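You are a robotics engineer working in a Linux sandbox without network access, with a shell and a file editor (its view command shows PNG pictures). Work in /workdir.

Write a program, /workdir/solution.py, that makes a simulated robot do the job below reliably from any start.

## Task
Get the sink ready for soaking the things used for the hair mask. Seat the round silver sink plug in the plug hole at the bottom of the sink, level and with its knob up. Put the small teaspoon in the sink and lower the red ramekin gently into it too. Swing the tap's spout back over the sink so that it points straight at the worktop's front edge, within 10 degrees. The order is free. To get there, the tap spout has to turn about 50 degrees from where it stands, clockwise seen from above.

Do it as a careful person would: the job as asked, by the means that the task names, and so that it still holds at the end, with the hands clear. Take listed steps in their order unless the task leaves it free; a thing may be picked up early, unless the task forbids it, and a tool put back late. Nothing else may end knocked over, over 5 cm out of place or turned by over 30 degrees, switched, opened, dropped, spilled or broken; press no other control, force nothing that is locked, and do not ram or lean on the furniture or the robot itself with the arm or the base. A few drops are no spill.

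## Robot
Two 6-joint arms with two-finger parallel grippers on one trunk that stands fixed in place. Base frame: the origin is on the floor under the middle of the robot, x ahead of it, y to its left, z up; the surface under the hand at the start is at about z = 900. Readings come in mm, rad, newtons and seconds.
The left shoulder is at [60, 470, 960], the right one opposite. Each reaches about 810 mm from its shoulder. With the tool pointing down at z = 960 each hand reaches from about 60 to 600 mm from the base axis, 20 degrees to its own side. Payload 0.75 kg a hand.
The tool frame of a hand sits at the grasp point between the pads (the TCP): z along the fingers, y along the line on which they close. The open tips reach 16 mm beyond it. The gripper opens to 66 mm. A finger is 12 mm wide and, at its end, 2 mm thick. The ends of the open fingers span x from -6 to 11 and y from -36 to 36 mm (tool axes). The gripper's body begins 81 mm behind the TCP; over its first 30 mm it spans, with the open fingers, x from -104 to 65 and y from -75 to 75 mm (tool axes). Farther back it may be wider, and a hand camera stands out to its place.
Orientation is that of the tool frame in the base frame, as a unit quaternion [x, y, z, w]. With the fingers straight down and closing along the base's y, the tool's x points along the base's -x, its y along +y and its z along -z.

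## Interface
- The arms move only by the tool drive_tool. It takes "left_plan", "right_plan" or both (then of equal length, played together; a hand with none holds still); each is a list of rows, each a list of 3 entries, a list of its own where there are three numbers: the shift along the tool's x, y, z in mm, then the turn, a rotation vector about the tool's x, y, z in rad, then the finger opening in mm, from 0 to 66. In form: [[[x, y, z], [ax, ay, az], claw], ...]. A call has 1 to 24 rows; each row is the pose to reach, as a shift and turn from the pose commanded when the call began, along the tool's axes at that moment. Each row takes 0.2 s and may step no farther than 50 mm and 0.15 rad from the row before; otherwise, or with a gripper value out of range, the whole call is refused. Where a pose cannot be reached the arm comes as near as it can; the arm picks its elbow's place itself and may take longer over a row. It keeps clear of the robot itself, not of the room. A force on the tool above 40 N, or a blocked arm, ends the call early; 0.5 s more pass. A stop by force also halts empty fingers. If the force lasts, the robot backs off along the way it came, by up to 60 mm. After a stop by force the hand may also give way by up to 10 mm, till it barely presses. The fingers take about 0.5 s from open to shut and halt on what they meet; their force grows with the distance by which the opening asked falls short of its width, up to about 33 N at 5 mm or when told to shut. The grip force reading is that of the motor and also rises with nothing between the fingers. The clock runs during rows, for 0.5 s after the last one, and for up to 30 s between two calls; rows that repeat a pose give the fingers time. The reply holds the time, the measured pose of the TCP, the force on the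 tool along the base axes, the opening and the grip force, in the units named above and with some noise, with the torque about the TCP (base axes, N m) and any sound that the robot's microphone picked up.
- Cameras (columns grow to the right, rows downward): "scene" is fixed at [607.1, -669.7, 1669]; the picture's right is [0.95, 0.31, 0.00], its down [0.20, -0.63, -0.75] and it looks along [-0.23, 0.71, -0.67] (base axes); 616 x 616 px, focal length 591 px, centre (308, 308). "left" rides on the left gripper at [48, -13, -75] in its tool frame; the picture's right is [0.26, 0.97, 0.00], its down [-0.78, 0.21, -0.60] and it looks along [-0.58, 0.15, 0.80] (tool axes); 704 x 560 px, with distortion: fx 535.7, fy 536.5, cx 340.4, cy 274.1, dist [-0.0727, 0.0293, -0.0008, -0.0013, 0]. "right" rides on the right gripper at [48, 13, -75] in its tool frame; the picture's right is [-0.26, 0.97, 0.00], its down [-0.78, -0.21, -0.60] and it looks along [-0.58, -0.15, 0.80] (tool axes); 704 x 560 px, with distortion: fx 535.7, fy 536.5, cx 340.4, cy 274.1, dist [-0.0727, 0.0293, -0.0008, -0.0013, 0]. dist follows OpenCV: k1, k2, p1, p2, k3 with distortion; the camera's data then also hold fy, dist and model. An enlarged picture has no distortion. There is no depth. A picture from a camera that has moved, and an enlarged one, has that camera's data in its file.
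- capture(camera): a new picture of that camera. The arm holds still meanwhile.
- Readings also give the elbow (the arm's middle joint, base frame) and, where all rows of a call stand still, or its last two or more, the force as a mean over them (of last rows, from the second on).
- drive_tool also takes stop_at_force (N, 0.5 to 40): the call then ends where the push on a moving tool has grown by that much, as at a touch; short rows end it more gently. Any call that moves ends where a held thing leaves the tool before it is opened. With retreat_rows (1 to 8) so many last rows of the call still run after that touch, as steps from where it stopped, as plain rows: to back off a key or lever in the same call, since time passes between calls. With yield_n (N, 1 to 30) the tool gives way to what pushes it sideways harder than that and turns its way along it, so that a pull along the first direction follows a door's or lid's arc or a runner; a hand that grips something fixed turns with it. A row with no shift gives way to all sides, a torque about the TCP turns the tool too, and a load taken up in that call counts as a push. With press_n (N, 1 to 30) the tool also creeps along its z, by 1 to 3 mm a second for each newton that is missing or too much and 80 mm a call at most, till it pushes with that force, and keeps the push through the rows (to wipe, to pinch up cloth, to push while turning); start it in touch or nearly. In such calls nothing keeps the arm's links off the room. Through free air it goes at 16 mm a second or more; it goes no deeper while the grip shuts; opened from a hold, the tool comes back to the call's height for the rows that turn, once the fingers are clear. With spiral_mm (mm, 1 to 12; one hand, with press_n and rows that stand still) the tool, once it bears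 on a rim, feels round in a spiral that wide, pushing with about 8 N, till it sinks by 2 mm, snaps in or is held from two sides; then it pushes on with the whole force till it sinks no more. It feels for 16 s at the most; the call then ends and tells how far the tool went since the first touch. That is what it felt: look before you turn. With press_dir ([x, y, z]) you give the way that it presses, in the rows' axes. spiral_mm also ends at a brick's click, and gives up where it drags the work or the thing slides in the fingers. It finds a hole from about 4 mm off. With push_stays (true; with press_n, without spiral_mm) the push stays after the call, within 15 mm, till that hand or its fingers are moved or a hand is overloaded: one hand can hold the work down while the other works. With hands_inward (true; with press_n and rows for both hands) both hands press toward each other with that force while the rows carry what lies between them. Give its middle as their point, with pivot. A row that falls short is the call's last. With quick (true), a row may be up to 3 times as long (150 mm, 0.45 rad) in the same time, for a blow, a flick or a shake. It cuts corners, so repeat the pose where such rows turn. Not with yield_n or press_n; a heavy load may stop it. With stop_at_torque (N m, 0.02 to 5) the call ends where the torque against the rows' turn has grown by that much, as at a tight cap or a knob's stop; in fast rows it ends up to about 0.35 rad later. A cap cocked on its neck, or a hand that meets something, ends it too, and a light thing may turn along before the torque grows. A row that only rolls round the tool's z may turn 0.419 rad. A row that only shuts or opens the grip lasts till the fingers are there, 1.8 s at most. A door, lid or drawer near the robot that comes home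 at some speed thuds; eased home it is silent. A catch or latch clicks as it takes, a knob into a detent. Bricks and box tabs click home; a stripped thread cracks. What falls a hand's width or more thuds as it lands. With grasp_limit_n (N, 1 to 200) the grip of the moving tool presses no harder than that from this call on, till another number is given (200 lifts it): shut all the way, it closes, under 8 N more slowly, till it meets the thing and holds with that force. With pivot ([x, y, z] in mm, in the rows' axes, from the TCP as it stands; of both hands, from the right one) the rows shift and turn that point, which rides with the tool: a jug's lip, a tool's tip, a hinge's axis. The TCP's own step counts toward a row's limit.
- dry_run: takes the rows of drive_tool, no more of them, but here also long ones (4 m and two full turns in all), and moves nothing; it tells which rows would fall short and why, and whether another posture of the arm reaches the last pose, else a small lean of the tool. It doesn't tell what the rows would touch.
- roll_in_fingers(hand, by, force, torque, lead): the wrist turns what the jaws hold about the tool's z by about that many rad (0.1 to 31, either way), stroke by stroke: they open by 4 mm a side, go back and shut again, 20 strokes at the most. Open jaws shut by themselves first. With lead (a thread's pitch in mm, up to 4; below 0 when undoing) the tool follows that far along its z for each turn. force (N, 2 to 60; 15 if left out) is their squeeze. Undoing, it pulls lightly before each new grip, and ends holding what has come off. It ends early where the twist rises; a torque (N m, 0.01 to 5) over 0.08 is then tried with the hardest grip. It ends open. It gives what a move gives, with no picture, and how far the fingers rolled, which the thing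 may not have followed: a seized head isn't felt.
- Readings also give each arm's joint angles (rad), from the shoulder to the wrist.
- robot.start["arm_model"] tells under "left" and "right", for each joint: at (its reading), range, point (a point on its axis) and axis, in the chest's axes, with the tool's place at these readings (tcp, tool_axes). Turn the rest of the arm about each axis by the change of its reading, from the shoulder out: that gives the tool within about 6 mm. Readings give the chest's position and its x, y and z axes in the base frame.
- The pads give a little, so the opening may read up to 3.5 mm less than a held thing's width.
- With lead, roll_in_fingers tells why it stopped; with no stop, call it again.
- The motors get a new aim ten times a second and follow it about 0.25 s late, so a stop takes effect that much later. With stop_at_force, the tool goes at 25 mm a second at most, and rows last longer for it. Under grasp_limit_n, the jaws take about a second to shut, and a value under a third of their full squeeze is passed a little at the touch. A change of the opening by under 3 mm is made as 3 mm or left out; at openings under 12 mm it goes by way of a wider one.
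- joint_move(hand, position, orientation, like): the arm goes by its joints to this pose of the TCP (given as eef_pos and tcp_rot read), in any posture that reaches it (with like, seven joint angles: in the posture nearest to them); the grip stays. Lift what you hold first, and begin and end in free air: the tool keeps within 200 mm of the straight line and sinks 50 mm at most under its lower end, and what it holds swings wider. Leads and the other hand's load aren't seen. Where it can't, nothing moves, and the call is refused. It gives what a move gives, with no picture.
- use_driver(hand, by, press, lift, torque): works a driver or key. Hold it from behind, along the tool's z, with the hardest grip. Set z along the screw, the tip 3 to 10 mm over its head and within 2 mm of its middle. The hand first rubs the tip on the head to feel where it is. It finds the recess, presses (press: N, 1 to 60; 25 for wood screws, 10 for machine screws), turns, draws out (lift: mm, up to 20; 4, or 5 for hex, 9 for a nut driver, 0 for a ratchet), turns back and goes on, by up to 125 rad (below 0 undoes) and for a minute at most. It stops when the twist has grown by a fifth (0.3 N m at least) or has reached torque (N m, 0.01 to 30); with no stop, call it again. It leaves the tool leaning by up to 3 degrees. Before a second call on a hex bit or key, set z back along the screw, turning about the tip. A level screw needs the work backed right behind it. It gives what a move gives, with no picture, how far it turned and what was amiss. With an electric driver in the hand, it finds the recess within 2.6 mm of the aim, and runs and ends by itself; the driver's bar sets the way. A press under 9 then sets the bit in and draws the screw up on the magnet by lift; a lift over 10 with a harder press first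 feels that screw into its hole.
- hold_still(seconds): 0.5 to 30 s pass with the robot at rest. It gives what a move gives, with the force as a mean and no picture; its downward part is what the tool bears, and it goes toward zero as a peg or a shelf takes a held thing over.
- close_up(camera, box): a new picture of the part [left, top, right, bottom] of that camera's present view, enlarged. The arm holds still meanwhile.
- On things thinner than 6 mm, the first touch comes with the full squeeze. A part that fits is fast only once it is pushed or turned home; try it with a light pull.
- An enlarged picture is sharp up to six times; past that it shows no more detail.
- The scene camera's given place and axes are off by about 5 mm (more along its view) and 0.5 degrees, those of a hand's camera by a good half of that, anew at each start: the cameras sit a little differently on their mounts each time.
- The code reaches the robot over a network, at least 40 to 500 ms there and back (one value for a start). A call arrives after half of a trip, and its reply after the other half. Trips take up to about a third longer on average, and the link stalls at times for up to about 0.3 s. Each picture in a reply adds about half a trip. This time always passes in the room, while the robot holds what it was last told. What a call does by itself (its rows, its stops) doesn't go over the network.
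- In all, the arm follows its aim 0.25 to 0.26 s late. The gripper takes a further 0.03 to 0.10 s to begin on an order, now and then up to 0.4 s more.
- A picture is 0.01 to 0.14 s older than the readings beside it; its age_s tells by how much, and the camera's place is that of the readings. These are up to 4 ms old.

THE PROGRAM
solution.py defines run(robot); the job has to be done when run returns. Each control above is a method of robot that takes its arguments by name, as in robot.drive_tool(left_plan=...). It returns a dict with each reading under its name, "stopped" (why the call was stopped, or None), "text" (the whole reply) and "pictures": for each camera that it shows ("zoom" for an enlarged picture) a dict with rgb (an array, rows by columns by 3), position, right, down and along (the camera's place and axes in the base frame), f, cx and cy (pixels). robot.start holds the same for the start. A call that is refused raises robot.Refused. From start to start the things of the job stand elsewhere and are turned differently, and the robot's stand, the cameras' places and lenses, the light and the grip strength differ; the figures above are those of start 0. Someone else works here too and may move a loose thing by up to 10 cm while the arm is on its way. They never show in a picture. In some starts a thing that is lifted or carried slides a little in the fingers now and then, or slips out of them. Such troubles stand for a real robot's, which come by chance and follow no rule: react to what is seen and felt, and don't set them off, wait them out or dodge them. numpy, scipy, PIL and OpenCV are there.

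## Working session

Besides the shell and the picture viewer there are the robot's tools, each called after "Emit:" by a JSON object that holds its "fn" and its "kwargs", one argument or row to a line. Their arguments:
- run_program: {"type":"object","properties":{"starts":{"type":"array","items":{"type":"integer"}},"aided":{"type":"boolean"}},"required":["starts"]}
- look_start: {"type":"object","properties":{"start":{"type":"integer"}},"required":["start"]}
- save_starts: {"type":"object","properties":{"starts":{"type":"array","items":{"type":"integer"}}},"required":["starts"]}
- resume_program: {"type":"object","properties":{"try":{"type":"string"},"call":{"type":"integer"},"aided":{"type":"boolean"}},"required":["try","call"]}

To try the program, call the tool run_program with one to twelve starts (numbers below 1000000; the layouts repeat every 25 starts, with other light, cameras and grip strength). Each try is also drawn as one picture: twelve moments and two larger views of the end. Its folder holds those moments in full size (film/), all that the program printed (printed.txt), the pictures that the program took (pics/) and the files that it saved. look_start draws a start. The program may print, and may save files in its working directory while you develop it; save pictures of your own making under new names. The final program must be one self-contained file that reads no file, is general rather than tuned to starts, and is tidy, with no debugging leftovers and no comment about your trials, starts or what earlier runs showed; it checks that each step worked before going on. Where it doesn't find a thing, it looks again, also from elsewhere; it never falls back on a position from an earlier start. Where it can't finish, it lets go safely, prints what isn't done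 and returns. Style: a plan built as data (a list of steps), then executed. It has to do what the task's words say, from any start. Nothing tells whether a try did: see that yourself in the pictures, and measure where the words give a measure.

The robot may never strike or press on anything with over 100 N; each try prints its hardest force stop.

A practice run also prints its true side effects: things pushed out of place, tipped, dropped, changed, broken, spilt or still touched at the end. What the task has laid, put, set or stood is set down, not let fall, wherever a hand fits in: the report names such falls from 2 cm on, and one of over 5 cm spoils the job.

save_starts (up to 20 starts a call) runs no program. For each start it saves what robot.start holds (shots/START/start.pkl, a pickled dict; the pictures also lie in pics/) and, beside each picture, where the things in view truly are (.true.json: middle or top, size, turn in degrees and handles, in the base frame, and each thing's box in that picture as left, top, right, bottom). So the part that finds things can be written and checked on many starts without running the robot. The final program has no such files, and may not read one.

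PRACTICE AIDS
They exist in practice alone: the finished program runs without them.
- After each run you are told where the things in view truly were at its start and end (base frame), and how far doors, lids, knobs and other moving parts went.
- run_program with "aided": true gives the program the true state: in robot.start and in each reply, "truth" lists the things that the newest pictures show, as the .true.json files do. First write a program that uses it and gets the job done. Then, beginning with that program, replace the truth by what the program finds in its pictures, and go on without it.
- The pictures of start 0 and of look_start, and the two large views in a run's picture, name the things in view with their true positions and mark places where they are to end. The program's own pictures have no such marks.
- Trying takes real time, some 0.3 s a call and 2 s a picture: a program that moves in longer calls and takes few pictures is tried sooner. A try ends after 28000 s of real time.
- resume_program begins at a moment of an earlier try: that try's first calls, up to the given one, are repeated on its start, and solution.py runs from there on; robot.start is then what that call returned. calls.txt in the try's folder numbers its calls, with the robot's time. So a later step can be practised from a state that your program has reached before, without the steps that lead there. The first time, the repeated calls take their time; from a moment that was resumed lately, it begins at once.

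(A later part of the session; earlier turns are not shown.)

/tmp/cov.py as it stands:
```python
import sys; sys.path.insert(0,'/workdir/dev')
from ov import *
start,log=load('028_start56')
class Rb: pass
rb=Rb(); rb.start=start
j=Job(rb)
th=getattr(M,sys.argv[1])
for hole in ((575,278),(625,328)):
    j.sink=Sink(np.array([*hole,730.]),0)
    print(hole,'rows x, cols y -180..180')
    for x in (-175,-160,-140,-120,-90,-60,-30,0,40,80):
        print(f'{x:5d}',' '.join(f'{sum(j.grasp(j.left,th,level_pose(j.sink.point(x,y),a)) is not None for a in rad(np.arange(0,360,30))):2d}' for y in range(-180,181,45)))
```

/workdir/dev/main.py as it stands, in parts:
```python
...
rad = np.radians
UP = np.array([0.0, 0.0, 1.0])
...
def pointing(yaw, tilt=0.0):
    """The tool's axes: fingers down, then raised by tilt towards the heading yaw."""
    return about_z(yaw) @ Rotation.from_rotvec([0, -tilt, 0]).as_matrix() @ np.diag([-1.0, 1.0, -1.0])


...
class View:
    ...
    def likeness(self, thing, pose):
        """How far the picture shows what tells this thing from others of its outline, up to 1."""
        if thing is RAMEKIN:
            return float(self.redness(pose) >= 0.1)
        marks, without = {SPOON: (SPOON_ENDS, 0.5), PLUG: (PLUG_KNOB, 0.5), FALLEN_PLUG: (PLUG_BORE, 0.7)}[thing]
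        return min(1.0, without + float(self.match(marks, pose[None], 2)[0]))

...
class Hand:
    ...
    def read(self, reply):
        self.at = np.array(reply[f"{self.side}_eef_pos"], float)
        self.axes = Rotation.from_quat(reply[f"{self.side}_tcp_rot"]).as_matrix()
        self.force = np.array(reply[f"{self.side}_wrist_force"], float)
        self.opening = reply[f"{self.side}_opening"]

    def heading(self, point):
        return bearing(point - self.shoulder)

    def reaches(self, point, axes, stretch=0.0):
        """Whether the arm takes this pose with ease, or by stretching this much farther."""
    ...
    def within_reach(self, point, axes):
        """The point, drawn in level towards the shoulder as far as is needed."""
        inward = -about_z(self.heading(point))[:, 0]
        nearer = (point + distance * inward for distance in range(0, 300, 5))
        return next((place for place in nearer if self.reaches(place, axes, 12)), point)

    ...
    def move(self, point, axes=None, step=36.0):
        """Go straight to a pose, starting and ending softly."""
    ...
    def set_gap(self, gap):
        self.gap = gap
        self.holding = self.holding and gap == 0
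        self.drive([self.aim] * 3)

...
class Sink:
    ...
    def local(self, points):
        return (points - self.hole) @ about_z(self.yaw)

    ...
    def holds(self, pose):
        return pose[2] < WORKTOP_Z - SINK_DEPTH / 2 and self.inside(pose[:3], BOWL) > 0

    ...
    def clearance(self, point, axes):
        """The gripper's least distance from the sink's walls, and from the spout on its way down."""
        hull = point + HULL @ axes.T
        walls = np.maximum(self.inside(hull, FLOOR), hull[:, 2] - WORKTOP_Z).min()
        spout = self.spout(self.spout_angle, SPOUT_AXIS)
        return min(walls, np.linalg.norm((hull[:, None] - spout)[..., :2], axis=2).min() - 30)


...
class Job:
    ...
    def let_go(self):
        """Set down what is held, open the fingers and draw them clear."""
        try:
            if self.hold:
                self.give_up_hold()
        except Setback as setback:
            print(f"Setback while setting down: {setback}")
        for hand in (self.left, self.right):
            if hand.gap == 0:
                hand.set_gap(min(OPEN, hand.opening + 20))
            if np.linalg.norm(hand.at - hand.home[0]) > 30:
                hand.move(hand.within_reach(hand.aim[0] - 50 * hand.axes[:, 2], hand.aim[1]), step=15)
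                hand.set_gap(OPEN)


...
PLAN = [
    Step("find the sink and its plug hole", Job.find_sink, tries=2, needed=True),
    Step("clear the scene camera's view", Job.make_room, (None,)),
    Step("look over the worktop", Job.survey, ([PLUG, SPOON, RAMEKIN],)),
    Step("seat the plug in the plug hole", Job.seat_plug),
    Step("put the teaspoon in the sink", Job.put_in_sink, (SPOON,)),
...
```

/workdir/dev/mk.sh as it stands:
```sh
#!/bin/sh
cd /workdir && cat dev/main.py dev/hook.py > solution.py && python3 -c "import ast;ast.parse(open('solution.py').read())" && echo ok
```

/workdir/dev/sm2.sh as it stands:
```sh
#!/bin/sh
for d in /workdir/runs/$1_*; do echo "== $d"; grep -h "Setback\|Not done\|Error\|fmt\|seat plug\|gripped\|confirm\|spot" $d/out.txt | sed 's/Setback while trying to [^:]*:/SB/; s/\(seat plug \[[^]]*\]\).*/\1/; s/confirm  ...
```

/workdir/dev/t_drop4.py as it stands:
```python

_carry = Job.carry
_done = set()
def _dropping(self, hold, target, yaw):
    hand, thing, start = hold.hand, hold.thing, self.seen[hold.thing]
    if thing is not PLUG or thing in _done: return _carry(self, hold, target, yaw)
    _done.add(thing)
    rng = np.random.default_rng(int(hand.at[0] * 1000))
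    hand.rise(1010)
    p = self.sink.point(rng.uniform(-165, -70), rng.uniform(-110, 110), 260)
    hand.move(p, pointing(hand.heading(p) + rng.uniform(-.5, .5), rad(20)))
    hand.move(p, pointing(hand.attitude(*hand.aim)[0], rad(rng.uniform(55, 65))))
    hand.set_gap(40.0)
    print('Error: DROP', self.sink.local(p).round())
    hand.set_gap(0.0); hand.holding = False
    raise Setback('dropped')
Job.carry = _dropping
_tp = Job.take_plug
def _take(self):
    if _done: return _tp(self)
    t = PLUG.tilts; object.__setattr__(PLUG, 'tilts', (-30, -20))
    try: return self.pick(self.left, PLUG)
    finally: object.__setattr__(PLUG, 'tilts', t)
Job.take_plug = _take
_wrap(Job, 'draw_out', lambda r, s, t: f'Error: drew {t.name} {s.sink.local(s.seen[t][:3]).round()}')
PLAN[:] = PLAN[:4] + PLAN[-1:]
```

Emit:
{"fn": "run_program", "kwargs": {
  "starts": [0,1,2,3,5,8,9,10]
}}

```text
start 0: the program ran to its end; ended at 189 s after 112 calls; force stops 0; side effects: none; picture: runs/033_start0/film.png
truly, at the start (base frame, mm): plug middle [268.0, 77.0, 913.0], turned 179.0 degrees; kitchen sink plug hole top [575.0, 278.0, 730.0], turned -90.0 degrees; teaspoon middle [290.0, 211.0, 907.0], turned 68.0 degrees; sink bowl middle [547.0, 278.0, 742.0], turned -90.0 degrees; ramekin middle [368.0, -95.0, 923.0], turned 171.0 degrees; tap spout middle [730.0, 218.0, 1172.0], turned to 50.0 degrees (shut 0.0, open 60.0); dish brush middle [420.0, 625.0, 920.0], turned 2.0 degrees; ramekin middle [550.0, -375.0, 923.0], turned -90.0 degrees; silicone spatula middle [518.0, -590.0, 906.0], turned -87.0 degrees; kitchen scale tare button middle [523.0, -281.0, 919.0], slid to -0.0 (shut 0.0, open 2.0); egg bowl middle [675.0, -490.0, 934.0], turned -90.0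 degrees; egg middle [680.0, -469.0, 927.0], turned 84.0 degrees; egg middle [680.0, -510.0, 928.0], turned -83.0 degrees
truly, at the end (base frame, mm): plug middle [574.0, 278.0, 744.0], turned -131.0 degrees; kitchen sink plug hole top [575.0, 278.0, 730.0], turned -90.0 degrees; teaspoon middle [290.0, 211.0, 907.0], turned 68.0 degrees; sink bowl middle [547.0, 278.0, 742.0], turned -90.0 degrees; ramekin middle [368.0, -95.0, 923.0], turned 171.0 degrees; tap spout middle [730.0, 218.0, 1172.0], turned to 50.0 degrees (shut 0.0, open 60.0); dish brush middle [420.0, 625.0, 920.0], turned 2.0 degrees; ramekin middle [550.0, -375.0, 923.0], turned -90.0 degrees; silicone spatula middle [518.0, -590.0, 906.0], turned -87.0 degrees; kitchen scale tare button middle [523.0, -281.0, 919.0], slid to -0.0 (shut 0.0, open 2.0); egg bowl middle [675.0, -490.0, 934.0], turned -90.0 degrees; egg middle [680.0, -469.0, 927.0], turned 84.0 degrees; sponge middle [650.0, 615.0, 916.0]; egg middle [680.0, -510.0, 928.0], turned -83.0 degrees
truly, parts that move: tap spout turns from 0 (shut) to 60 (open) degrees: 50 at the start, 50 to 50 on the way, 50 at the end; kitchen scale tare button slides from 0 (shut) to 2 (open) mm: -0 at the start, -0 to -0 on the way, -0 at the end; tap lever turns from 0 (shut) to 40 (open) degrees: 0 at the start, 0 to 0 on the way, 0 at the end

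start 1: the program ran to its end; ended at 159 s after 111 calls; force stops 0; side effects: none; picture: runs/033_start1/film.png
truly, at the start (base frame, mm): plug middle [271.0, 147.0, 913.0], turned -42.0 degrees; kitchen sink plug hole top [575.0, 278.0, 730.0], turned -90.0 degrees; teaspoon middle [286.0, 443.0, 907.0], turned -98.0 degrees; sink bowl middle [547.0, 278.0, 742.0], turned -90.0 degrees; ramekin middle [305.0, -96.0, 923.0], turned 157.0 degrees; tap spout middle [730.0, 218.0, 1172.0], turned to 50.0 degrees (shut 0.0, open 60.0); dish brush middle [420.0, 625.0, 920.0], turned 2.0 degrees; ramekin middle [550.0, -375.0, 923.0], turned -90.0 degrees; silicone spatula middle [518.0, -590.0, 906.0], turned -87.0 degrees; kitchen scale tare button middle [523.0, -281.0, 919.0], slid to -0.0 (shut 0.0, open 2.0); egg bowl middle [675.0, -490.0, 934.0], turned -90.0 degrees; egg middle [680.0, -469.0, 927.0], turned 84.0 degrees; egg middle [680.0, -510.0, 928.0], turned -83.0 degrees; sponge middle [650.0, 615.0, 916.0]
truly, at the end (base frame, mm): plug middle [574.0, 278.0, 744.0], turned 19.0 degrees; kitchen sink plug hole top [575.0, 278.0, 730.0], turned -90.0 degrees; teaspoon middle [286.0, 443.0, 907.0], turned -98.0 degrees; sink bowl middle [547.0, 278.0, 742.0], turned -90.0 degrees; ramekin middle [305.0, -96.0, 923.0], turned 157.0 degrees; tap spout middle [730.0, 218.0, 1172.0], turned to 50.0 degrees (shut 0.0, open 60.0); dish brush middle [420.0, 625.0, 920.0], turned 2.0 degrees; ramekin middle [550.0, -375.0, 923.0], turned -90.0 degrees; silicone spatula middle [518.0, -590.0, 906.0], turned -87.0 degrees; kitchen scale tare button middle [523.0, -281.0, 919.0], slid to -0.0 (shut 0.0, open 2.0); egg bowl middle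 [675.0, -490.0, 934.0], turned -90.0 degrees; egg middle [680.0, -469.0, 927.0], turned 84.0 degrees; egg middle [680.0, -510.0, 928.0], turned -83.0 degrees; sponge middle [650.0, 615.0, 916.0]
truly, parts that move: tap spout turns from 0 (shut) to 60 (open) degrees: 50 at the start, 50 to 50 on the way, 50 at the end; kitchen scale tare button slides from 0 (shut) to 2 (open) mm: -0 at the start, -0 to -0 on the way, -0 at the end; tap lever turns from 0 (shut) to 40 (open) degrees: 0 at the start, 0 to 0 on the way, 0 at the end

start 2: the program ran to its end; ended at 172 s after 119 calls; force stops 0; side effects: none; picture: runs/033_start2/film.png
truly, at the start (base frame, mm): plug middle [278.0, 157.0, 913.0], turned -112.0 degrees; kitchen sink plug hole top [575.0, 278.0, 730.0], turned -90.0 degrees; teaspoon middle [270.0, 277.0, 907.0], turned -129.0 degrees; sink bowl middle [547.0, 278.0, 742.0], turned -90.0 degrees; ramekin middle [342.0, -122.0, 923.0], turned -80.0 degrees; tap spout middle [730.0, 218.0, 1172.0], turned to 50.0 degrees (shut 0.0, open 60.0); dish brush middle [420.0, 625.0, 920.0], turned 2.0 degrees; ramekin middle [550.0, -375.0, 923.0], turned -90.0 degrees; silicone spatula middle [518.0, -590.0, 906.0], turned -87.0 degrees; kitchen scale tare button middle [523.0, -281.0, 919.0], slid to -0.0 (shut 0.0, open 2.0); top left kitchen unit drawer middle [478.0, -372.0, 770.0], slid to 0.0 (shut 0.0, open 475.0); egg bowl middle [675.0, -490.0, 934.0], turned -90.0 degrees; egg middle [680.0, -469.0, 927.0], turned 84.0 degrees; egg middle [680.0, -510.0, 928.0], turned -83.0 degrees; sponge middle [650.0, 615.0, 916.0]
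truly, at the end (base frame, mm): plug middle [574.0, 279.0, 744.0], turned -42.0 degrees; kitchen sink plug hole top [575.0, 278.0, 730.0], turned -90.0 degrees; teaspoon middle [270.0, 277.0, 907.0], turned -129.0 degrees; sink bowl middle [547.0, 278.0, 742.0], turned -90.0 degrees; ramekin middle [342.0, -122.0, 923.0], turned -80.0 degrees; tap spout middle [730.0, 218.0, 1172.0], turned to 50.0 degrees (shut 0.0, open 60.0); dish brush middle [420.0, 625.0, 920.0], turned 2.0 degrees; ramekin middle [550.0, -375.0, 923.0], turned -90.0 degrees; silicone spatula middle [518.0, -590.0, 906.0], turned -87.0 degrees; kitchen scale tare button middle [523.0, -281.0, 919.0], slid to -0.0 (shut 0.0, open 2.0); top left kitchen unit drawer middle [478.0, -372.0, 770.0], slid to 0.0 (shut 0.0, open 475.0); egg bowl middle [675.0, -490.0, 934.0], turned -90.0 degrees; egg middle [680.0, -469.0, 927.0], turned 84.0 degrees; egg middle [680.0, -510.0, 928.0], turned -83.0 degrees
truly, parts that move: tap spout turns from 0 (shut) to 60 (open) degrees: 50 at the start, 50 to 50 on the way, 50 at the end; kitchen scale tare button slides from 0 (shut) to 2 (open) mm: -0 at the start, -0 to -0 on the way, -0 at the end; top left kitchen unit drawer slides from 0 (shut) to 475 (open) mm: 0 at the start, 0 to 0 on the way, 0 at the end; tap lever turns from 0 (shut) to 40 (open) degrees: 0 at the start, 0 to 0 on the way, 0 at the end; right kitchen unit sink cupboard door turns from 0 (shut) to 94 (open) degrees: 0 at the start, 0 to 0 on the way, 0 at the end

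start 3: the program ran to its end; ended at 197 s after 147 calls; force stops 0; side effects: none; picture: runs/033_start3/film.png
truly, at the start (base frame, mm): plug middle [314.0, 142.0, 913.0], turned -96.0 degrees; kitchen sink plug hole top [625.0, 328.0, 730.0], turned -90.0 degrees; teaspoon middle [327.0, 303.0, 907.0], turned 111.0 degrees; sink bowl middle [597.0, 328.0, 742.0], turned -90.0 degrees; ramekin middle [410.0, -19.0, 923.0], turned 149.0 degrees; tap spout middle [780.0, 268.0, 1172.0], turned to 50.0 degrees (shut 0.0, open 60.0); dish brush middle [470.0, 675.0, 920.0], turned 2.0 degrees; silicone spatula middle [568.0, -540.0, 906.0], turned -87.0 degrees; ramekin middle [600.0, -325.0, 923.0], turned -90.0 degrees
truly, at the end (base frame, mm): plug middle [629.0, 330.0, 745.0], turned -52.0 degrees; kitchen sink plug hole top [625.0, 328.0, 730.0], turned -90.0 degrees; teaspoon middle [327.0, 303.0, 907.0], turned 111.0 degrees; sink bowl middle [597.0, 328.0, 742.0], turned -90.0 degrees; ramekin middle [410.0, -19.0, 923.0], turned 149.0 degrees; tap spout middle [780.0, 268.0, 1172.0], turned to 50.0 degrees (shut 0.0, open 60.0); silicone spatula middle [568.0, -540.0, 906.0], turned -87.0 degrees; ramekin middle [600.0, -325.0, 923.0], turned -90.0 degrees; kitchen scale tare button middle [573.0, -231.0, 919.0], slid to -0.0 (shut 0.0, open 2.0)
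truly, parts that move: tap spout turns from 0 (shut) to 60 (open) degrees: 50 at the start, 50 to 50 on the way, 50 at the end; tap lever turns from 0 (shut) to 40 (open) degrees: 0 at the start, 0 to 0 on the way, 0 at the end; kitchen scale tare button slides from 0 (shut) to 2 (open) mm: -0 at the start, -0 to -0 on the way, -0 at the end; right kitchen unit sink cupboard door turns from 0 (shut) to 94 (open) degrees: 0 at the start, 0 to 0 on the way, 0 at the end

start 5: the program ran to its end; ended at 529 s after 310 calls; force stops 0; side effects: none; picture: runs/033_start5/film.png
truly, at the start (base frame, mm): plug middle [275.0, 124.0, 913.0], turned -9.0 degrees; kitchen sink plug hole top [575.0, 278.0, 730.0], turned -90.0 degrees; teaspoon middle [277.0, 263.0, 908.0], turned 43.0 degrees; sink bowl middle [547.0, 278.0, 742.0], turned -90.0 degrees; ramekin middle [342.0, -146.0, 923.0], turned 129.0 degrees; tap spout middle [730.0, 218.0, 1172.0], turned to 50.0 degrees (shut 0.0, open 60.0); dish brush middle [420.0, 625.0, 920.0], turned 2.0 degrees; ramekin middle [550.0, -375.0, 923.0], turned -90.0 degrees; silicone spatula middle [518.0, -590.0, 906.0], turned -87.0 degrees; kitchen scale tare button middle [523.0, -281.0, 919.0], slid to -0.0 (shut 0.0, open 2.0); egg bowl middle [675.0, -490.0, 934.0], turned -90.0 degrees; egg middle [680.0, -469.0, 927.0], turned 84.0 degrees; egg middle [680.0, -510.0, 928.0], turned -83.0 degrees; sponge middle [650.0, 615.0, 916.0]
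truly, at the end (base frame, mm): plug middle [573.0, 279.0, 743.0], turned 120.0 degrees; kitchen sink plug hole top [575.0, 278.0, 730.0], turned -90.0 degrees; teaspoon middle [277.0, 263.0, 908.0], turned 43.0 degrees; sink bowl middle [547.0, 278.0, 742.0], turned -90.0 degrees; ramekin middle [342.0, -146.0, 923.0], turned 129.0 degrees; tap spout middle [730.0, 218.0, 1172.0], turned to 50.0 degrees (shut 0.0, open 60.0); dish brush middle [420.0, 625.0, 920.0], turned 2.0 degrees; ramekin middle [550.0, -375.0, 923.0], turned -90.0 degrees; silicone spatula middle [518.0, -590.0, 906.0], turned -87.0 degrees; kitchen scale tare button middle [523.0, -281.0, 919.0], slid to -0.0 (shut 0.0, open 2.0); egg bowl middle [675.0, -490.0, 934.0], turned -90.0 degrees; egg middle [680.0, -469.0, 927.0], turned 84.0 degrees; sponge middle [650.0, 615.0, 916.0]; egg middle [680.0, -510.0, 928.0], turned -83.0 degrees
truly, parts that move: tap spout turns from 0 (shut) to 60 (open) degrees: 50 at the start, 50 to 50 on the way, 50 at the end; kitchen scale tare button slides from 0 (shut) to 2 (open) mm: -0 at the start, -0 to -0 on the way, -0 at the end; tap lever turns from 0 (shut) to 40 (open) degrees: 0 at the start, 0 to 0 on the way, 0 at the end; top left kitchen unit drawer slides from 0 (shut) to 475 (open) mm: 0 at the start, 0 to 0 on the way, 0 at the end

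start 8: the program ran to its end; ended at 182 s after 161 calls; force stops 1, the hardest at 40 N; side effects: none; picture: runs/033_start8/film.png
truly, at the start (base frame, mm): plug middle [324.0, 204.0, 913.0], turned -97.0 degrees; kitchen sink plug hole top [625.0, 328.0, 730.0], turned -90.0 degrees; teaspoon middle [343.0, 327.0, 907.0], turned -96.0 degrees; sink bowl middle [597.0, 328.0, 742.0], turned -90.0 degrees; ramekin middle [393.0, -28.0, 923.0], turned -115.0 degrees; tap spout middle [780.0, 268.0, 1172.0], turned to 50.0 degrees (shut 0.0, open 60.0); dish brush middle [470.0, 675.0, 920.0], turned 2.0 degrees; silicone spatula middle [568.0, -540.0, 906.0], turned -87.0 degrees; ramekin middle [600.0, -325.0, 923.0], turned -90.0 degrees; kitchen scale tare button middle [573.0, -231.0, 919.0], slid to -0.0 (shut 0.0, open 2.0)
truly, at the end (base frame, mm): plug middle [624.0, 326.0, 744.0], turned -106.0 degrees; kitchen sink plug hole top [625.0, 328.0, 730.0], turned -90.0 degrees; teaspoon middle [343.0, 327.0, 907.0], turned -96.0 degrees; sink bowl middle [597.0, 328.0, 742.0], turned -90.0 degrees; ramekin middle [393.0, -28.0, 923.0], turned -115.0 degrees; tap spout middle [780.0, 268.0, 1172.0], turned to 50.0 degrees (shut 0.0, open 60.0); dish brush middle [470.0, 675.0, 920.0], turned 2.0 degrees; silicone spatula middle [568.0, -540.0, 906.0], turned -87.0 degrees; ramekin middle [600.0, -325.0, 923.0], turned -90.0 degrees; kitchen scale tare button middle [573.0, -231.0, 919.0], slid to -0.0 (shut 0.0, open 2.0)
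truly, parts that move: tap spout turns from 0 (shut) to 60 (open) degrees: 50 at the start, 50 to 50 on the way, 50 at the end; kitchen scale tare button slides from 0 (shut) to 2 (open) mm: -0 at the start, -0 to -0 on the way, -0 at the end; tap lever turns from 0 (shut) to 40 (open) degrees: 0 at the start, 0 to 0 on the way, 0 at the end

start 9: the program ran to its end; ended at 1270 s after 642 calls; force stops 1, the hardest at 48 N; side effects: none; picture: runs/033_start9/film.png
truly, at the start (base frame, mm): plug middle [265.0, 118.0, 913.0], turned -157.0 degrees; kitchen sink plug hole top [575.0, 328.0, 730.0], turned -90.0 degrees; teaspoon middle [265.0, 293.0, 907.0], turned 117.0 degrees; sink bowl middle [547.0, 328.0, 742.0], turned -90.0 degrees; ramekin middle [322.0, -77.0, 923.0], turned -63.0 degrees; tap spout middle [730.0, 268.0, 1172.0], turned to 50.0 degrees (shut 0.0, open 60.0); dish brush middle [420.0, 675.0, 920.0], turned 2.0 degrees; silicone spatula middle [518.0, -540.0, 906.0], turned -87.0 degrees; ramekin middle [550.0, -325.0, 923.0], turned -90.0 degrees; kitchen scale tare button middle [523.0, -231.0, 919.0], slid to -0.0 (shut 0.0, open 2.0); spoon middle [585.0, -645.0, 909.0], turned -82.0 degrees; egg bowl middle [675.0, -440.0, 934.0], turned -90.0 degrees; egg middle [680.0, -460.0, 928.0], turned -83.0 degrees; egg middle [680.0, -419.0, 927.0], turned 84.0 degrees
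truly, at the end (base frame, mm): plug middle [606.0, 201.0, 747.0], turned 88.0 degrees; kitchen sink plug hole top [575.0, 328.0, 730.0], turned -90.0 degrees; teaspoon middle [265.0, 293.0, 907.0], turned 117.0 degrees; sink bowl middle [547.0, 328.0, 742.0], turned -90.0 degrees; ramekin middle [322.0, -77.0, 923.0], turned -63.0 degrees; tap spout middle [730.0, 268.0, 1172.0], turned to 50.0 degrees (shut 0.0, open 60.0); dish brush middle [420.0, 675.0, 920.0], turned 2.0 degrees; silicone spatula middle [518.0, -540.0, 906.0], turned -87.0 degrees; ramekin middle [550.0, -325.0, 923.0], turned -90.0 degrees; kitchen scale tare button middle [523.0, -231.0, 919.0], slid to -0.0 (shut 0.0, open 2.0); spoon middle [585.0, -645.0, 909.0], turned -82.0 degrees; egg bowl middle [675.0, -440.0, 934.0], turned -90.0 degrees; egg middle [680.0, -460.0, 928.0], turned -83.0 degrees; egg middle [680.0, -419.0, 927.0], turned 84.0 degrees
truly, parts that move: tap spout turns from 0 (shut) to 60 (open) degrees: 50 at the start, 50 to 50 on the way, 50 at the end; kitchen scale tare button slides from 0 (shut) to 2 (open) mm: -0 at the start, -0 to -0 on the way, -0 at the end; tap lever turns from 0 (shut) to 40 (open) degrees: 0 at the start, 0 to 0 on the way, 0 at the end; top left kitchen unit drawer slides from 0 (shut) to 475 (open) mm: 0 at the start, 0 to 0 on the way, 0 at the end

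start 10: the program ran to its end; ended at 191 s after 119 calls; force stops 1, the hardest at 40 N; side effects: none; picture: runs/033_start10/film.png
truly, at the start (base frame, mm): plug middle [268.0, 52.0, 913.0], turned -81.0 degrees; kitchen sink plug hole top [575.0, 278.0, 730.0], turned -90.0 degrees; teaspoon middle [291.0, 347.0, 907.0], turned -101.0 degrees; sink bowl middle [547.0, 278.0, 742.0], turned -90.0 degrees; ramekin middle [359.0, -69.0, 923.0], turned -26.0 degrees; tap spout middle [730.0, 218.0, 1172.0], turned to 50.0 degrees (shut 0.0, open 60.0); dish brush middle [420.0, 625.0, 920.0], turned 2.0 degrees; ramekin middle [550.0, -375.0, 923.0], turned -90.0 degrees; silicone spatula middle [518.0, -590.0, 906.0], turned -87.0 degrees; top left kitchen unit drawer middle [478.0, -372.0, 770.0], slid to 0.0 (shut 0.0, open 475.0); egg bowl middle [675.0, -490.0, 934.0], turned -90.0 degrees; egg middle [680.0, -469.0, 927.0], turned 84.0 degrees; egg middle [680.0, -510.0, 928.0], turned -83.0 degrees; sponge middle [650.0, 615.0, 916.0]
truly, at the end (base frame, mm): plug middle [573.0, 278.0, 744.0], turned -125.0 degrees; kitchen sink plug hole top [575.0, 278.0, 730.0], turned -90.0 degrees; teaspoon middle [291.0, 347.0, 907.0], turned -101.0 degrees; sink bowl middle [547.0, 278.0, 742.0], turned -90.0 degrees; ramekin middle [359.0, -69.0, 923.0], turned -26.0 degrees; tap spout middle [730.0, 218.0, 1172.0], turned to 50.0 degrees (shut 0.0, open 60.0); dish brush middle [420.0, 625.0, 920.0], turned 2.0 degrees; ramekin middle [550.0, -375.0, 923.0], turned -90.0 degrees; silicone spatula middle [518.0, -590.0, 906.0], turned -87.0 degrees; kitchen scale tare button middle [523.0, -281.0, 919.0], slid to -0.0 (shut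 0.0, open 2.0); top left kitchen unit drawer middle [478.0, -372.0, 770.0], slid to 0.0 (shut 0.0, open 475.0); egg bowl middle [675.0, -490.0, 934.0], turned -90.0 degrees; egg middle [680.0, -469.0, 927.0], turned 84.0 degrees; egg middle [680.0, -510.0, 928.0], turned -83.0 degrees
truly, parts that move: tap spout turns from 0 (shut) to 60 (open) degrees: 50 at the start, 50 to 50 on the way, 50 at the end; top left kitchen unit drawer slides from 0 (shut) to 475 (open) mm: 0 at the start, 0 to 0 on the way, 0 at the end; tap lever turns from 0 (shut) to 40 (open) degrees: 0 at the start, 0 to 0 on the way, 0 at the end; kitchen scale tare button slides from 0 (shut) to 2 (open) mm: -0 at the start, -0 to -0 on the way, -0 at the end; left kitchen unit sink cupboard door turns from 0 (shut) to 94 (open) degrees: 0 at the start, 0 to 0 on the way, 0 at the end
```

```bash
cd /workdir && sh dev/sm2.sh 033
```

```text
== /workdir/runs/033_start0
[22] c plug 272 77 0.84;[34] g plug 19.0 y 59 t -30;[35] SB it slipped out of the fingers;[49] c plug 274 79 0.86;[58] g plug 19.4 y 0 t 20;[60] SB it slipped out of the fingers;[74] c plug 271 80 0.83;[83] g plug 19.0 y 0 t 20;[110] seat plug [-1.5 0.5 0. ];
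== /workdir/runs/033_start1
[22] c plug 275 146 0.88;[32] g plug 19.4 y 0 t -30;[34] SB the place is out of reach;[70] c plug 517 252 0.91;[78] g plug 19.0 y 1 t 20;[109] seat plug [-1. 0.5 0. ];
== /workdir/runs/033_start10
[22] c plug 270 43 0.89;[33] g plug 19.0 y 59 t -20;[35] SB the place is out of reach;[59] Setback while letting go: stopped in row 6 (left hand): the force on the tool passed its limit at 40 N (t;[74] c plug 472 354 0.87;[88] g plug 19.0 y 31 t 20;[117] seat plug [-2.5 0. 0. ];
== /workdir/runs/033_start2
[22] c plug 284 164 0.85;[33] g plug 19.4 y 1 t -30;[35] SB the place is out of reach;[74] c plug 468 203 0.93;[86] g plug 19.4 y -59 t 20;[117] seat plug [-0.5 0. 0. ];
== /workdir/runs/033_start3
[22] c plug 322 127 0.83;[34] g plug 19.0 y 40 t -30;[36] SB the place is out of reach;[73] c plug 457 245 0.11;[77] c plug 532 211 0.92;[79] SB the plug is not where it was;[93] c plug 474 188 0.31;[98] c plug 560 166 0.89;[112] g plug 19.0 y -60 t 26;[145] seat plug [3. 2.5 0. ];
== /workdir/runs/033_start5
[22] c plug 277 115 0.78;[33] g plug 19.6 y 0 t -30;[37] DROP [-82. -3. 260.];[38] SB dropped;[109] c OP 347 -143 5.16 0.35;[115] c OP 448 109 0.76 0.57;[127] SB the OP was not found;[194] c OP 346 -142 5.14 0.35;[200] c OP 449 110 0.75;[213] g OP 18.5 y 87 t -20;[213] spot [-105. -85. 0.] 45;[254] c plug 473 184 0.87;[258] SB the plug is not where it was;[264] c plug 539 225 0.78;[268] c plug 539 225 0.91;[277] g plug 19.2 y 0 t 20;[308] seat plug [-1.5 0.5 0. ];
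== /workdir/runs/033_start8
[22] c plug 335 199 0.84;[25] SB the plug is not where it was;[29] c plug 330 140 0.82;[31] c plug 331 136 0.85;[44] g plug 19.6 y 40 t -30;[46] SB the place is out of reach;[71] Setback while letting go: stopped in row 5 (left hand): the force on the tool passed its limit at 40 N (t;[87] c plug 537 256 0.93;[100] g plug 19.6 y 1 t 20;[102] SB it slipped out of the fingers;[119] c plug 528 255 0.93;[127] g plug 19.6 y 1 t 20;[159] seat plug [-1. -1.5 0. ];
== /workdir/runs/033_start9
[22] c plug 257 105 0.85;[34] g plug 19.8 y -1 t -30;[36] SB the place is out of reach;[37] Setback while setting down: stopped in row 19 (left hand): the force on the tool passed its limit at 48 N;[121] SB the OP was not found;[190] c OP 341 -88 5.77 0.37;[194] c OP 347 -87 -0.11 0.41;[208] SB the OP was not found;[277] c OP 340 -87 5.74 0.40;[293] SB the OP was not found;[364] c OP 342 -87 5.91 0.40;[378] SB the OP was not found;[447] c OP 341 -87 5.67 0.38;[451] c OP 346 -87 -0.19 0.40;[465] SB the OP was not found;[534] c OP 339 -86 5.68 0.38;[538] c OP 342 -87 5.92 0.39;[552] SB the OP was not found;[621] c OP 342 -87 5.76 0.42;[625] c OP 347 -88 -0.12 0.39;[639] SB the OP was not found;[642] Not done: seat the plug in the plug hole;
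```

```bash
cd /workdir && python3 - <<'E'
p='dev/main.py'; s=open(p).read()
def rep(a,b,n=1):
    global s
    assert s.count(a)==n,(a,s.count(a)); s=s.replace(a,b)
rep('''                hand.move(hand.within_reach(hand.aim[0] - 50 * hand.axes[:, 2], hand.aim[1]), step=15)
''','''                away = UP if hand.axes[2, 2] < -0.7 else -hand.axes[:, 2]
                hand.move(hand.within_reach(hand.aim[0] + 50 * away, hand.aim[1]), step=15)
''')
rep('''            if hand.reaches(place, axes) and hand.reaches(place - thing.hover * axes[:, 2], axes) \\
                    and (not self.sink.holds(pose) or self.sink.clearance(place, axes) > 8):
''','''            if all(hand.reaches(point, axes) and (not self.sink.holds(pose) or self.sink.clearance(point, axes) > 8)
                   for point in (place, place - thing.hover * axes[:, 2])):
''')
open(p,'w').write(s)
p='dev/t_drop4.py'; s=open(p).read()
a=s.index('    p = self.sink.point'); b=s.index('    hand.set_gap(40.0)')
s=s[:a]+'''    p = self.sink.point(rng.uniform(-175, -110), rng.uniform(-110, 110), 250)
    y = hand.heading(p) + rng.uniform(-.9, .9)
    t = next((t for t in range(70, 20, -2) if hand.reaches(p, pointing(y, rad(t)), 12)), 20)
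    hand.move(p + 20 * UP, pointing(y, rad(20)))
    hand.move(p, pointing(y, rad(t)))
'''+s[b:].replace("self.sink.local(p).round())","self.sink.local(p).round(), t)")
s+='PLAN[3] = replace(PLAN[3], tries=5)\n'
open(p,'w').write(s)
E
python3 /tmp/cov.py PLUG | head -7; python3 dev/lg.py 033_start5 pics 2 500 113 115 198 200; grep -n "overturned" runs/033_start5/out.txt | cut -c1-120 | sed -n 7,12p; cat dev/main.py dev/hook.py dev/t_drop4.py > solution.py
```

```text
(575, 278) rows x, cols y -180..180
 -175  0 12 12 12 12 12 12 12  0
 -160  0 12 12 12 12 12 12 12  0
 -140  0 12 12 12 12 12 12 12 12
 -120 12 12 12 12 12 12 12 12 12
  -90 12 12 12 12 12 12 12 12 12
  -60 12 12 12 12 12 12 12 12 12
34:[107] scan overturned plug [ 347.86 -156.26  906.07    0.01   -0.02   -0.08] 0.48
35:[109] confirm overturned plug [ 347.35 -143.1   902.19   -0.01   -0.      5.16] 0.35
36:[113] scan overturned plug [452.92 108.96 731.44  -0.06  -0.01   0.72] 0.73
37:[115] confirm overturned plug [448.48 109.44 731.44  -0.08  -0.02   0.76] 0.57
38:[118] scan overturned plug [373.22 356.82 732.76  -0.01  -0.07   4.81] 0.25
39:[120] scan overturned plug [445.89 497.28 734.27  -0.06  -0.02   3.11] 0.29
```

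View /tmp/a.png

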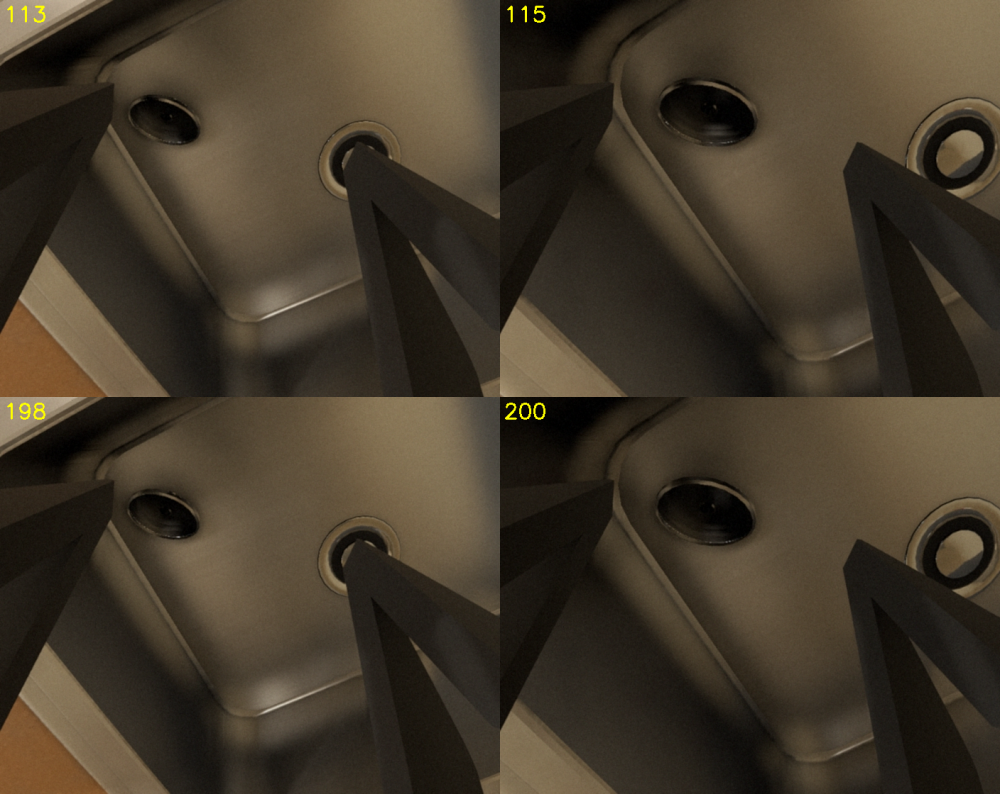

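```bash
cd /workdir && sed -i 's/FALLEN_PLUG: (PLUG_BORE, 0.7)/FALLEN_PLUG: (PLUG_BORE, 0.85)/' dev/main.py && cat dev/main.py dev/hook.py dev/t_drop4.py > solution.py
```

```text
(no output)
```

Emit:
{"fn": "run_program", "kwargs": {
  "starts": [0,1,2,3,6,8]
}}

```text
start 0: the program ran to its end; ended at 670 s after 375 calls; force stops 0; side effects: none; picture: runs/034_start0/film.png
truly, at the start (base frame, mm): plug middle [268.0, 77.0, 913.0], turned 179.0 degrees; kitchen sink plug hole top [575.0, 278.0, 730.0], turned -90.0 degrees; teaspoon middle [290.0, 211.0, 907.0], turned 68.0 degrees; sink bowl middle [547.0, 278.0, 742.0], turned -90.0 degrees; ramekin middle [368.0, -95.0, 923.0], turned 171.0 degrees; tap spout middle [730.0, 218.0, 1172.0], turned to 50.0 degrees (shut 0.0, open 60.0); dish brush middle [420.0, 625.0, 920.0], turned 2.0 degrees; ramekin middle [550.0, -375.0, 923.0], turned -90.0 degrees; silicone spatula middle [518.0, -590.0, 906.0], turned -87.0 degrees; kitchen scale tare button middle [523.0, -281.0, 919.0], slid to -0.0 (shut 0.0, open 2.0); egg bowl middle [675.0, -490.0, 934.0], turned -90.0 degrees; egg middle [680.0, -469.0, 927.0], turned 84.0 degrees; egg middle [680.0, -510.0, 928.0], turned -83.0 degrees
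truly, at the end (base frame, mm): plug middle [406.0, 316.0, 747.0], turned -47.0 degrees; kitchen sink plug hole top [575.0, 278.0, 730.0], turned -90.0 degrees; teaspoon middle [290.0, 211.0, 907.0], turned 68.0 degrees; sink bowl middle [547.0, 278.0, 742.0], turned -90.0 degrees; ramekin middle [368.0, -95.0, 923.0], turned 171.0 degrees; tap spout middle [730.0, 218.0, 1172.0], turned to 50.0 degrees (shut 0.0, open 60.0); dish brush middle [420.0, 625.0, 920.0], turned 2.0 degrees; ramekin middle [550.0, -375.0, 923.0], turned -90.0 degrees; silicone spatula middle [518.0, -590.0, 906.0], turned -87.0 degrees; kitchen scale tare button middle [523.0, -281.0, 919.0], slid to -0.0 (shut 0.0, open 2.0); egg bowl middle [675.0, -490.0, 934.0], turned -90.0 degrees; egg middle [680.0, -469.0, 927.0], turned 84.0 degrees; egg middle [680.0, -510.0, 928.0], turned -83.0 degrees; sponge middle [650.0, 615.0, 916.0]
truly, parts that move: tap spout turns from 0 (shut) to 60 (open) degrees: 50 at the start, 50 to 50 on the way, 50 at the end; kitchen scale tare button slides from 0 (shut) to 2 (open) mm: -0 at the start, -0 to -0 on the way, -0 at the end; tap lever turns from 0 (shut) to 40 (open) degrees: 0 at the start, 0 to 0 on the way, 0 at the end; top left kitchen unit drawer slides from 0 (shut) to 475 (open) mm: 0 at the start, 0 to 0 on the way, 0 at the end

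start 1: the program ran to its end; ended at 422 s after 258 calls; force stops 0; side effects: none; picture: runs/034_start1/film.png
truly, at the start (base frame, mm): plug middle [271.0, 147.0, 913.0], turned -42.0 degrees; kitchen sink plug hole top [575.0, 278.0, 730.0], turned -90.0 degrees; teaspoon middle [286.0, 443.0, 907.0], turned -98.0 degrees; sink bowl middle [547.0, 278.0, 742.0], turned -90.0 degrees; ramekin middle [305.0, -96.0, 923.0], turned 157.0 degrees; tap spout middle [730.0, 218.0, 1172.0], turned to 50.0 degrees (shut 0.0, open 60.0); dish brush middle [420.0, 625.0, 920.0], turned 2.0 degrees; ramekin middle [550.0, -375.0, 923.0], turned -90.0 degrees; silicone spatula middle [518.0, -590.0, 906.0], turned -87.0 degrees; kitchen scale tare button middle [523.0, -281.0, 919.0], slid to -0.0 (shut 0.0, open 2.0); egg bowl middle [675.0, -490.0, 934.0], turned -90.0 degrees; egg middle [680.0, -469.0, 927.0], turned 84.0 degrees; egg middle [680.0, -510.0, 928.0], turned -83.0 degrees; sponge middle [650.0, 615.0, 916.0]
truly, at the end (base frame, mm): plug middle [576.0, 278.0, 744.0], turned 14.0 degrees; kitchen sink plug hole top [575.0, 278.0, 730.0], turned -90.0 degrees; teaspoon middle [286.0, 443.0, 907.0], turned -98.0 degrees; sink bowl middle [547.0, 278.0, 742.0], turned -90.0 degrees; ramekin middle [305.0, -96.0, 923.0], turned 157.0 degrees; tap spout middle [730.0, 218.0, 1172.0], turned to 50.0 degrees (shut 0.0, open 60.0); dish brush middle [420.0, 625.0, 920.0], turned 2.0 degrees; ramekin middle [550.0, -375.0, 923.0], turned -90.0 degrees; silicone spatula middle [518.0, -590.0, 906.0], turned -87.0 degrees; kitchen scale tare button middle [523.0, -281.0, 919.0], slid to -0.0 (shut 0.0, open 2.0); egg bowl middle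 [675.0, -490.0, 934.0], turned -90.0 degrees; egg middle [680.0, -469.0, 927.0], turned 84.0 degrees; sponge middle [650.0, 615.0, 916.0]; egg middle [680.0, -510.0, 928.0], turned -83.0 degrees
truly, parts that move: tap spout turns from 0 (shut) to 60 (open) degrees: 50 at the start, 50 to 50 on the way, 50 at the end; kitchen scale tare button slides from 0 (shut) to 2 (open) mm: -0 at the start, -0 to -0 on the way, -0 at the end; tap lever turns from 0 (shut) to 40 (open) degrees: 0 at the start, 0 to 0 on the way, 0 at the end; top left kitchen unit drawer slides from 0 (shut) to 475 (open) mm: 0 at the start, 0 to 0 on the way, 0 at the end

start 2: the program ran to its end; ended at 600 s after 415 calls; force stops 0; side effects: none; picture: runs/034_start2/film.png
truly, at the start (base frame, mm): plug middle [278.0, 157.0, 913.0], turned -112.0 degrees; kitchen sink plug hole top [575.0, 278.0, 730.0], turned -90.0 degrees; teaspoon middle [270.0, 277.0, 907.0], turned -129.0 degrees; sink bowl middle [547.0, 278.0, 742.0], turned -90.0 degrees; ramekin middle [342.0, -122.0, 923.0], turned -80.0 degrees; tap spout middle [730.0, 218.0, 1172.0], turned to 50.0 degrees (shut 0.0, open 60.0); dish brush middle [420.0, 625.0, 920.0], turned 2.0 degrees; ramekin middle [550.0, -375.0, 923.0], turned -90.0 degrees; silicone spatula middle [518.0, -590.0, 906.0], turned -87.0 degrees; kitchen scale tare button middle [523.0, -281.0, 919.0], slid to -0.0 (shut 0.0, open 2.0); top left kitchen unit drawer middle [478.0, -372.0, 770.0], slid to 0.0 (shut 0.0, open 475.0); egg bowl middle [675.0, -490.0, 934.0], turned -90.0 degrees; egg middle [680.0, -469.0, 927.0], turned 84.0 degrees; egg middle [680.0, -510.0, 928.0], turned -83.0 degrees; sponge middle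 [650.0, 615.0, 916.0]
truly, at the end (base frame, mm): plug middle [571.0, 279.0, 744.0], turned -73.0 degrees; kitchen sink plug hole top [575.0, 278.0, 730.0], turned -90.0 degrees; teaspoon middle [270.0, 277.0, 907.0], turned -129.0 degrees; sink bowl middle [547.0, 278.0, 742.0], turned -90.0 degrees; ramekin middle [342.0, -122.0, 923.0], turned -80.0 degrees; tap spout middle [730.0, 218.0, 1172.0], turned to 50.0 degrees (shut 0.0, open 60.0); dish brush middle [420.0, 625.0, 920.0], turned 2.0 degrees; ramekin middle [550.0, -375.0, 923.0], turned -90.0 degrees; silicone spatula middle [518.0, -590.0, 906.0], turned -87.0 degrees; kitchen scale tare button middle [523.0, -281.0, 919.0], slid to -0.0 (shut 0.0, open 2.0); top left kitchen unit drawer middle [478.0, -372.0, 770.0], slid to 0.0 (shut 0.0, open 475.0); egg bowl middle [675.0, -490.0, 934.0], turned -90.0 degrees; egg middle [680.0, -469.0, 927.0], turned 84.0 degrees; egg middle [680.0, -510.0, 928.0], turned -83.0 degrees
truly, parts that move: tap spout turns from 0 (shut) to 60 (open) degrees: 50 at the start, 50 to 50 on the way, 50 at the end; kitchen scale tare button slides from 0 (shut) to 2 (open) mm: -0 at the start, -0 to -0 on the way, -0 at the end; top left kitchen unit drawer slides from 0 (shut) to 475 (open) mm: 0 at the start, 0 to 0 on the way, 0 at the end; tap lever turns from 0 (shut) to 40 (open) degrees: 0 at the start, 0 to 0 on the way, 0 at the end; right kitchen unit sink cupboard door turns from 0 (shut) to 94 (open) degrees: 0 at the start, 0 to 0 on the way, 0 at the end; left kitchen unit sink cupboard door turns from 0 (shut) to 94 (open) degrees: 0 at the start, 0 to 0 on the way, 0 at the end

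start 3: the program ran to its end; ended at 787 s after 386 calls; force stops 0; side effects: none; picture: runs/034_start3/film.png
truly, at the start (base frame, mm): plug middle [314.0, 142.0, 913.0], turned -96.0 degrees; kitchen sink plug hole top [625.0, 328.0, 730.0], turned -90.0 degrees; teaspoon middle [327.0, 303.0, 907.0], turned 111.0 degrees; sink bowl middle [597.0, 328.0, 742.0], turned -90.0 degrees; ramekin middle [410.0, -19.0, 923.0], turned 149.0 degrees; tap spout middle [780.0, 268.0, 1172.0], turned to 50.0 degrees (shut 0.0, open 60.0); dish brush middle [470.0, 675.0, 920.0], turned 2.0 degrees; silicone spatula middle [568.0, -540.0, 906.0], turned -87.0 degrees; ramekin middle [600.0, -325.0, 923.0], turned -90.0 degrees
truly, at the end (base frame, mm): plug middle [540.0, 154.0, 747.0], turned 60.0 degrees; kitchen sink plug hole top [625.0, 328.0, 730.0], turned -90.0 degrees; teaspoon middle [327.0, 303.0, 907.0], turned 111.0 degrees; sink bowl middle [597.0, 328.0, 742.0], turned -90.0 degrees; ramekin middle [410.0, -19.0, 923.0], turned 149.0 degrees; tap spout middle [780.0, 268.0, 1172.0], turned to 50.0 degrees (shut 0.0, open 60.0); silicone spatula middle [568.0, -540.0, 906.0], turned -87.0 degrees; ramekin middle [600.0, -325.0, 923.0], turned -90.0 degrees; kitchen scale tare button middle [573.0, -231.0, 919.0], slid to -0.0 (shut 0.0, open 2.0)
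truly, parts that move: tap spout turns from 0 (shut) to 60 (open) degrees: 50 at the start, 50 to 50 on the way, 50 at the end; tap lever turns from 0 (shut) to 40 (open) degrees: 0 at the start, 0 to 0 on the way, 0 at the end; kitchen scale tare button slides from 0 (shut) to 2 (open) mm: -0 at the start, -0 to -0 on the way, -0 at the end; top left kitchen unit drawer slides from 0 (shut) to 475 (open) mm: 0 at the start, 0 to 0 on the way, 0 at the end

start 6: the program ran to its end; ended at 292 s after 168 calls; force stops 0; side effects: none; picture: runs/034_start6/film.png
truly, at the start (base frame, mm): plug middle [258.0, 144.0, 913.0], turned -83.0 degrees; kitchen sink plug hole top [575.0, 278.0, 730.0], turned -90.0 degrees; teaspoon middle [276.0, 332.0, 907.0], turned -82.0 degrees; sink bowl middle [547.0, 278.0, 742.0], turned -90.0 degrees; ramekin middle [355.0, -57.0, 923.0], turned -25.0 degrees; tap spout middle [730.0, 218.0, 1172.0], turned to 50.0 degrees (shut 0.0, open 60.0); dish brush middle [420.0, 625.0, 920.0], turned 2.0 degrees; ramekin middle [550.0, -375.0, 923.0], turned -90.0 degrees; silicone spatula middle [518.0, -590.0, 906.0], turned -87.0 degrees; top left kitchen unit drawer middle [478.0, -372.0, 770.0], slid to 0.0 (shut 0.0, open 475.0); egg bowl middle [675.0, -490.0, 934.0], turned -90.0 degrees; egg middle [680.0, -469.0, 927.0], turned 84.0 degrees; egg middle [680.0, -510.0, 928.0], turned -83.0 degrees; sponge middle [650.0, 615.0, 916.0]
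truly, at the end (base frame, mm): plug middle [530.0, 285.0, 743.0], turned -32.0 degrees; kitchen sink plug hole top [575.0, 278.0, 730.0], turned -90.0 degrees; teaspoon middle [276.0, 332.0, 907.0], turned -82.0 degrees; sink bowl middle [547.0, 278.0, 742.0], turned -90.0 degrees; ramekin middle [355.0, -57.0, 923.0], turned -25.0 degrees; tap spout middle [730.0, 218.0, 1172.0], turned to 50.0 degrees (shut 0.0, open 60.0); ramekin middle [550.0, -375.0, 923.0], turned -90.0 degrees; silicone spatula middle [518.0, -590.0, 906.0], turned -87.0 degrees; kitchen scale tare button middle [523.0, -281.0, 919.0], slid to -0.0 (shut 0.0, open 2.0); top left kitchen unit drawer middle [478.0, -372.0, 770.0], slid to 0.0 (shut 0.0, open 475.0); egg bowl middle [675.0, -490.0, 934.0], turned -90.0 degrees; egg middle [680.0, -469.0, 927.0], turned 84.0 degrees; egg middle [680.0, -510.0, 928.0], turned -83.0 degrees
truly, parts that move: tap spout turns from 0 (shut) to 60 (open) degrees: 50 at the start, 50 to 50 on the way, 50 at the end; top left kitchen unit drawer slides from 0 (shut) to 475 (open) mm: 0 at the start, 0 to 0 on the way, 0 at the end; tap lever turns from 0 (shut) to 40 (open) degrees: 0 at the start, 0 to 0 on the way, 0 at the end; kitchen scale tare button slides from 0 (shut) to 2 (open) mm: -0 at the start, -0 to -0 on the way, -0 at the end

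start 8: the program ran to its end; ended at 236 s after 139 calls; force stops 0; side effects: none; picture: runs/034_start8/film.png
truly, at the start (base frame, mm): plug middle [324.0, 204.0, 913.0], turned -97.0 degrees; kitchen sink plug hole top [625.0, 328.0, 730.0], turned -90.0 degrees; teaspoon middle [343.0, 327.0, 907.0], turned -96.0 degrees; sink bowl middle [597.0, 328.0, 742.0], turned -90.0 degrees; ramekin middle [393.0, -28.0, 923.0], turned -115.0 degrees; tap spout middle [780.0, 268.0, 1172.0], turned to 50.0 degrees (shut 0.0, open 60.0); dish brush middle [470.0, 675.0, 920.0], turned 2.0 degrees; silicone spatula middle [568.0, -540.0, 906.0], turned -87.0 degrees; ramekin middle [600.0, -325.0, 923.0], turned -90.0 degrees; kitchen scale tare button middle [573.0, -231.0, 919.0], slid to -0.0 (shut 0.0, open 2.0)
truly, at the end (base frame, mm): plug middle [467.0, 504.0, 747.0], turned -34.0 degrees; kitchen sink plug hole top [625.0, 328.0, 730.0], turned -90.0 degrees; teaspoon middle [343.0, 327.0, 907.0], turned -96.0 degrees; sink bowl middle [597.0, 328.0, 742.0], turned -90.0 degrees; ramekin middle [386.0, -112.0, 923.0], turned -115.0 degrees; tap spout middle [780.0, 268.0, 1172.0], turned to 50.0 degrees (shut 0.0, open 60.0); dish brush middle [470.0, 675.0, 920.0], turned 2.0 degrees; silicone spatula middle [568.0, -540.0, 906.0], turned -87.0 degrees; ramekin middle [600.0, -325.0, 923.0], turned -90.0 degrees; kitchen scale tare button middle [573.0, -231.0, 919.0], slid to -0.0 (shut 0.0, open 2.0)
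truly, parts that move: tap spout turns from 0 (shut) to 60 (open) degrees: 50 at the start, 50 to 50 on the way, 50 at the end; kitchen scale tare button slides from 0 (shut) to 2 (open) mm: -0 at the start, -0 to -0 on the way, -0 at the end; tap lever turns from 0 (shut) to 40 (open) degrees: 0 at the start, 0 to 0 on the way, 0 at the end; top left kitchen unit drawer slides from 0 (shut) to 475 (open) mm: 0 at the start, 0 to 0 on the way, 0 at the end
```

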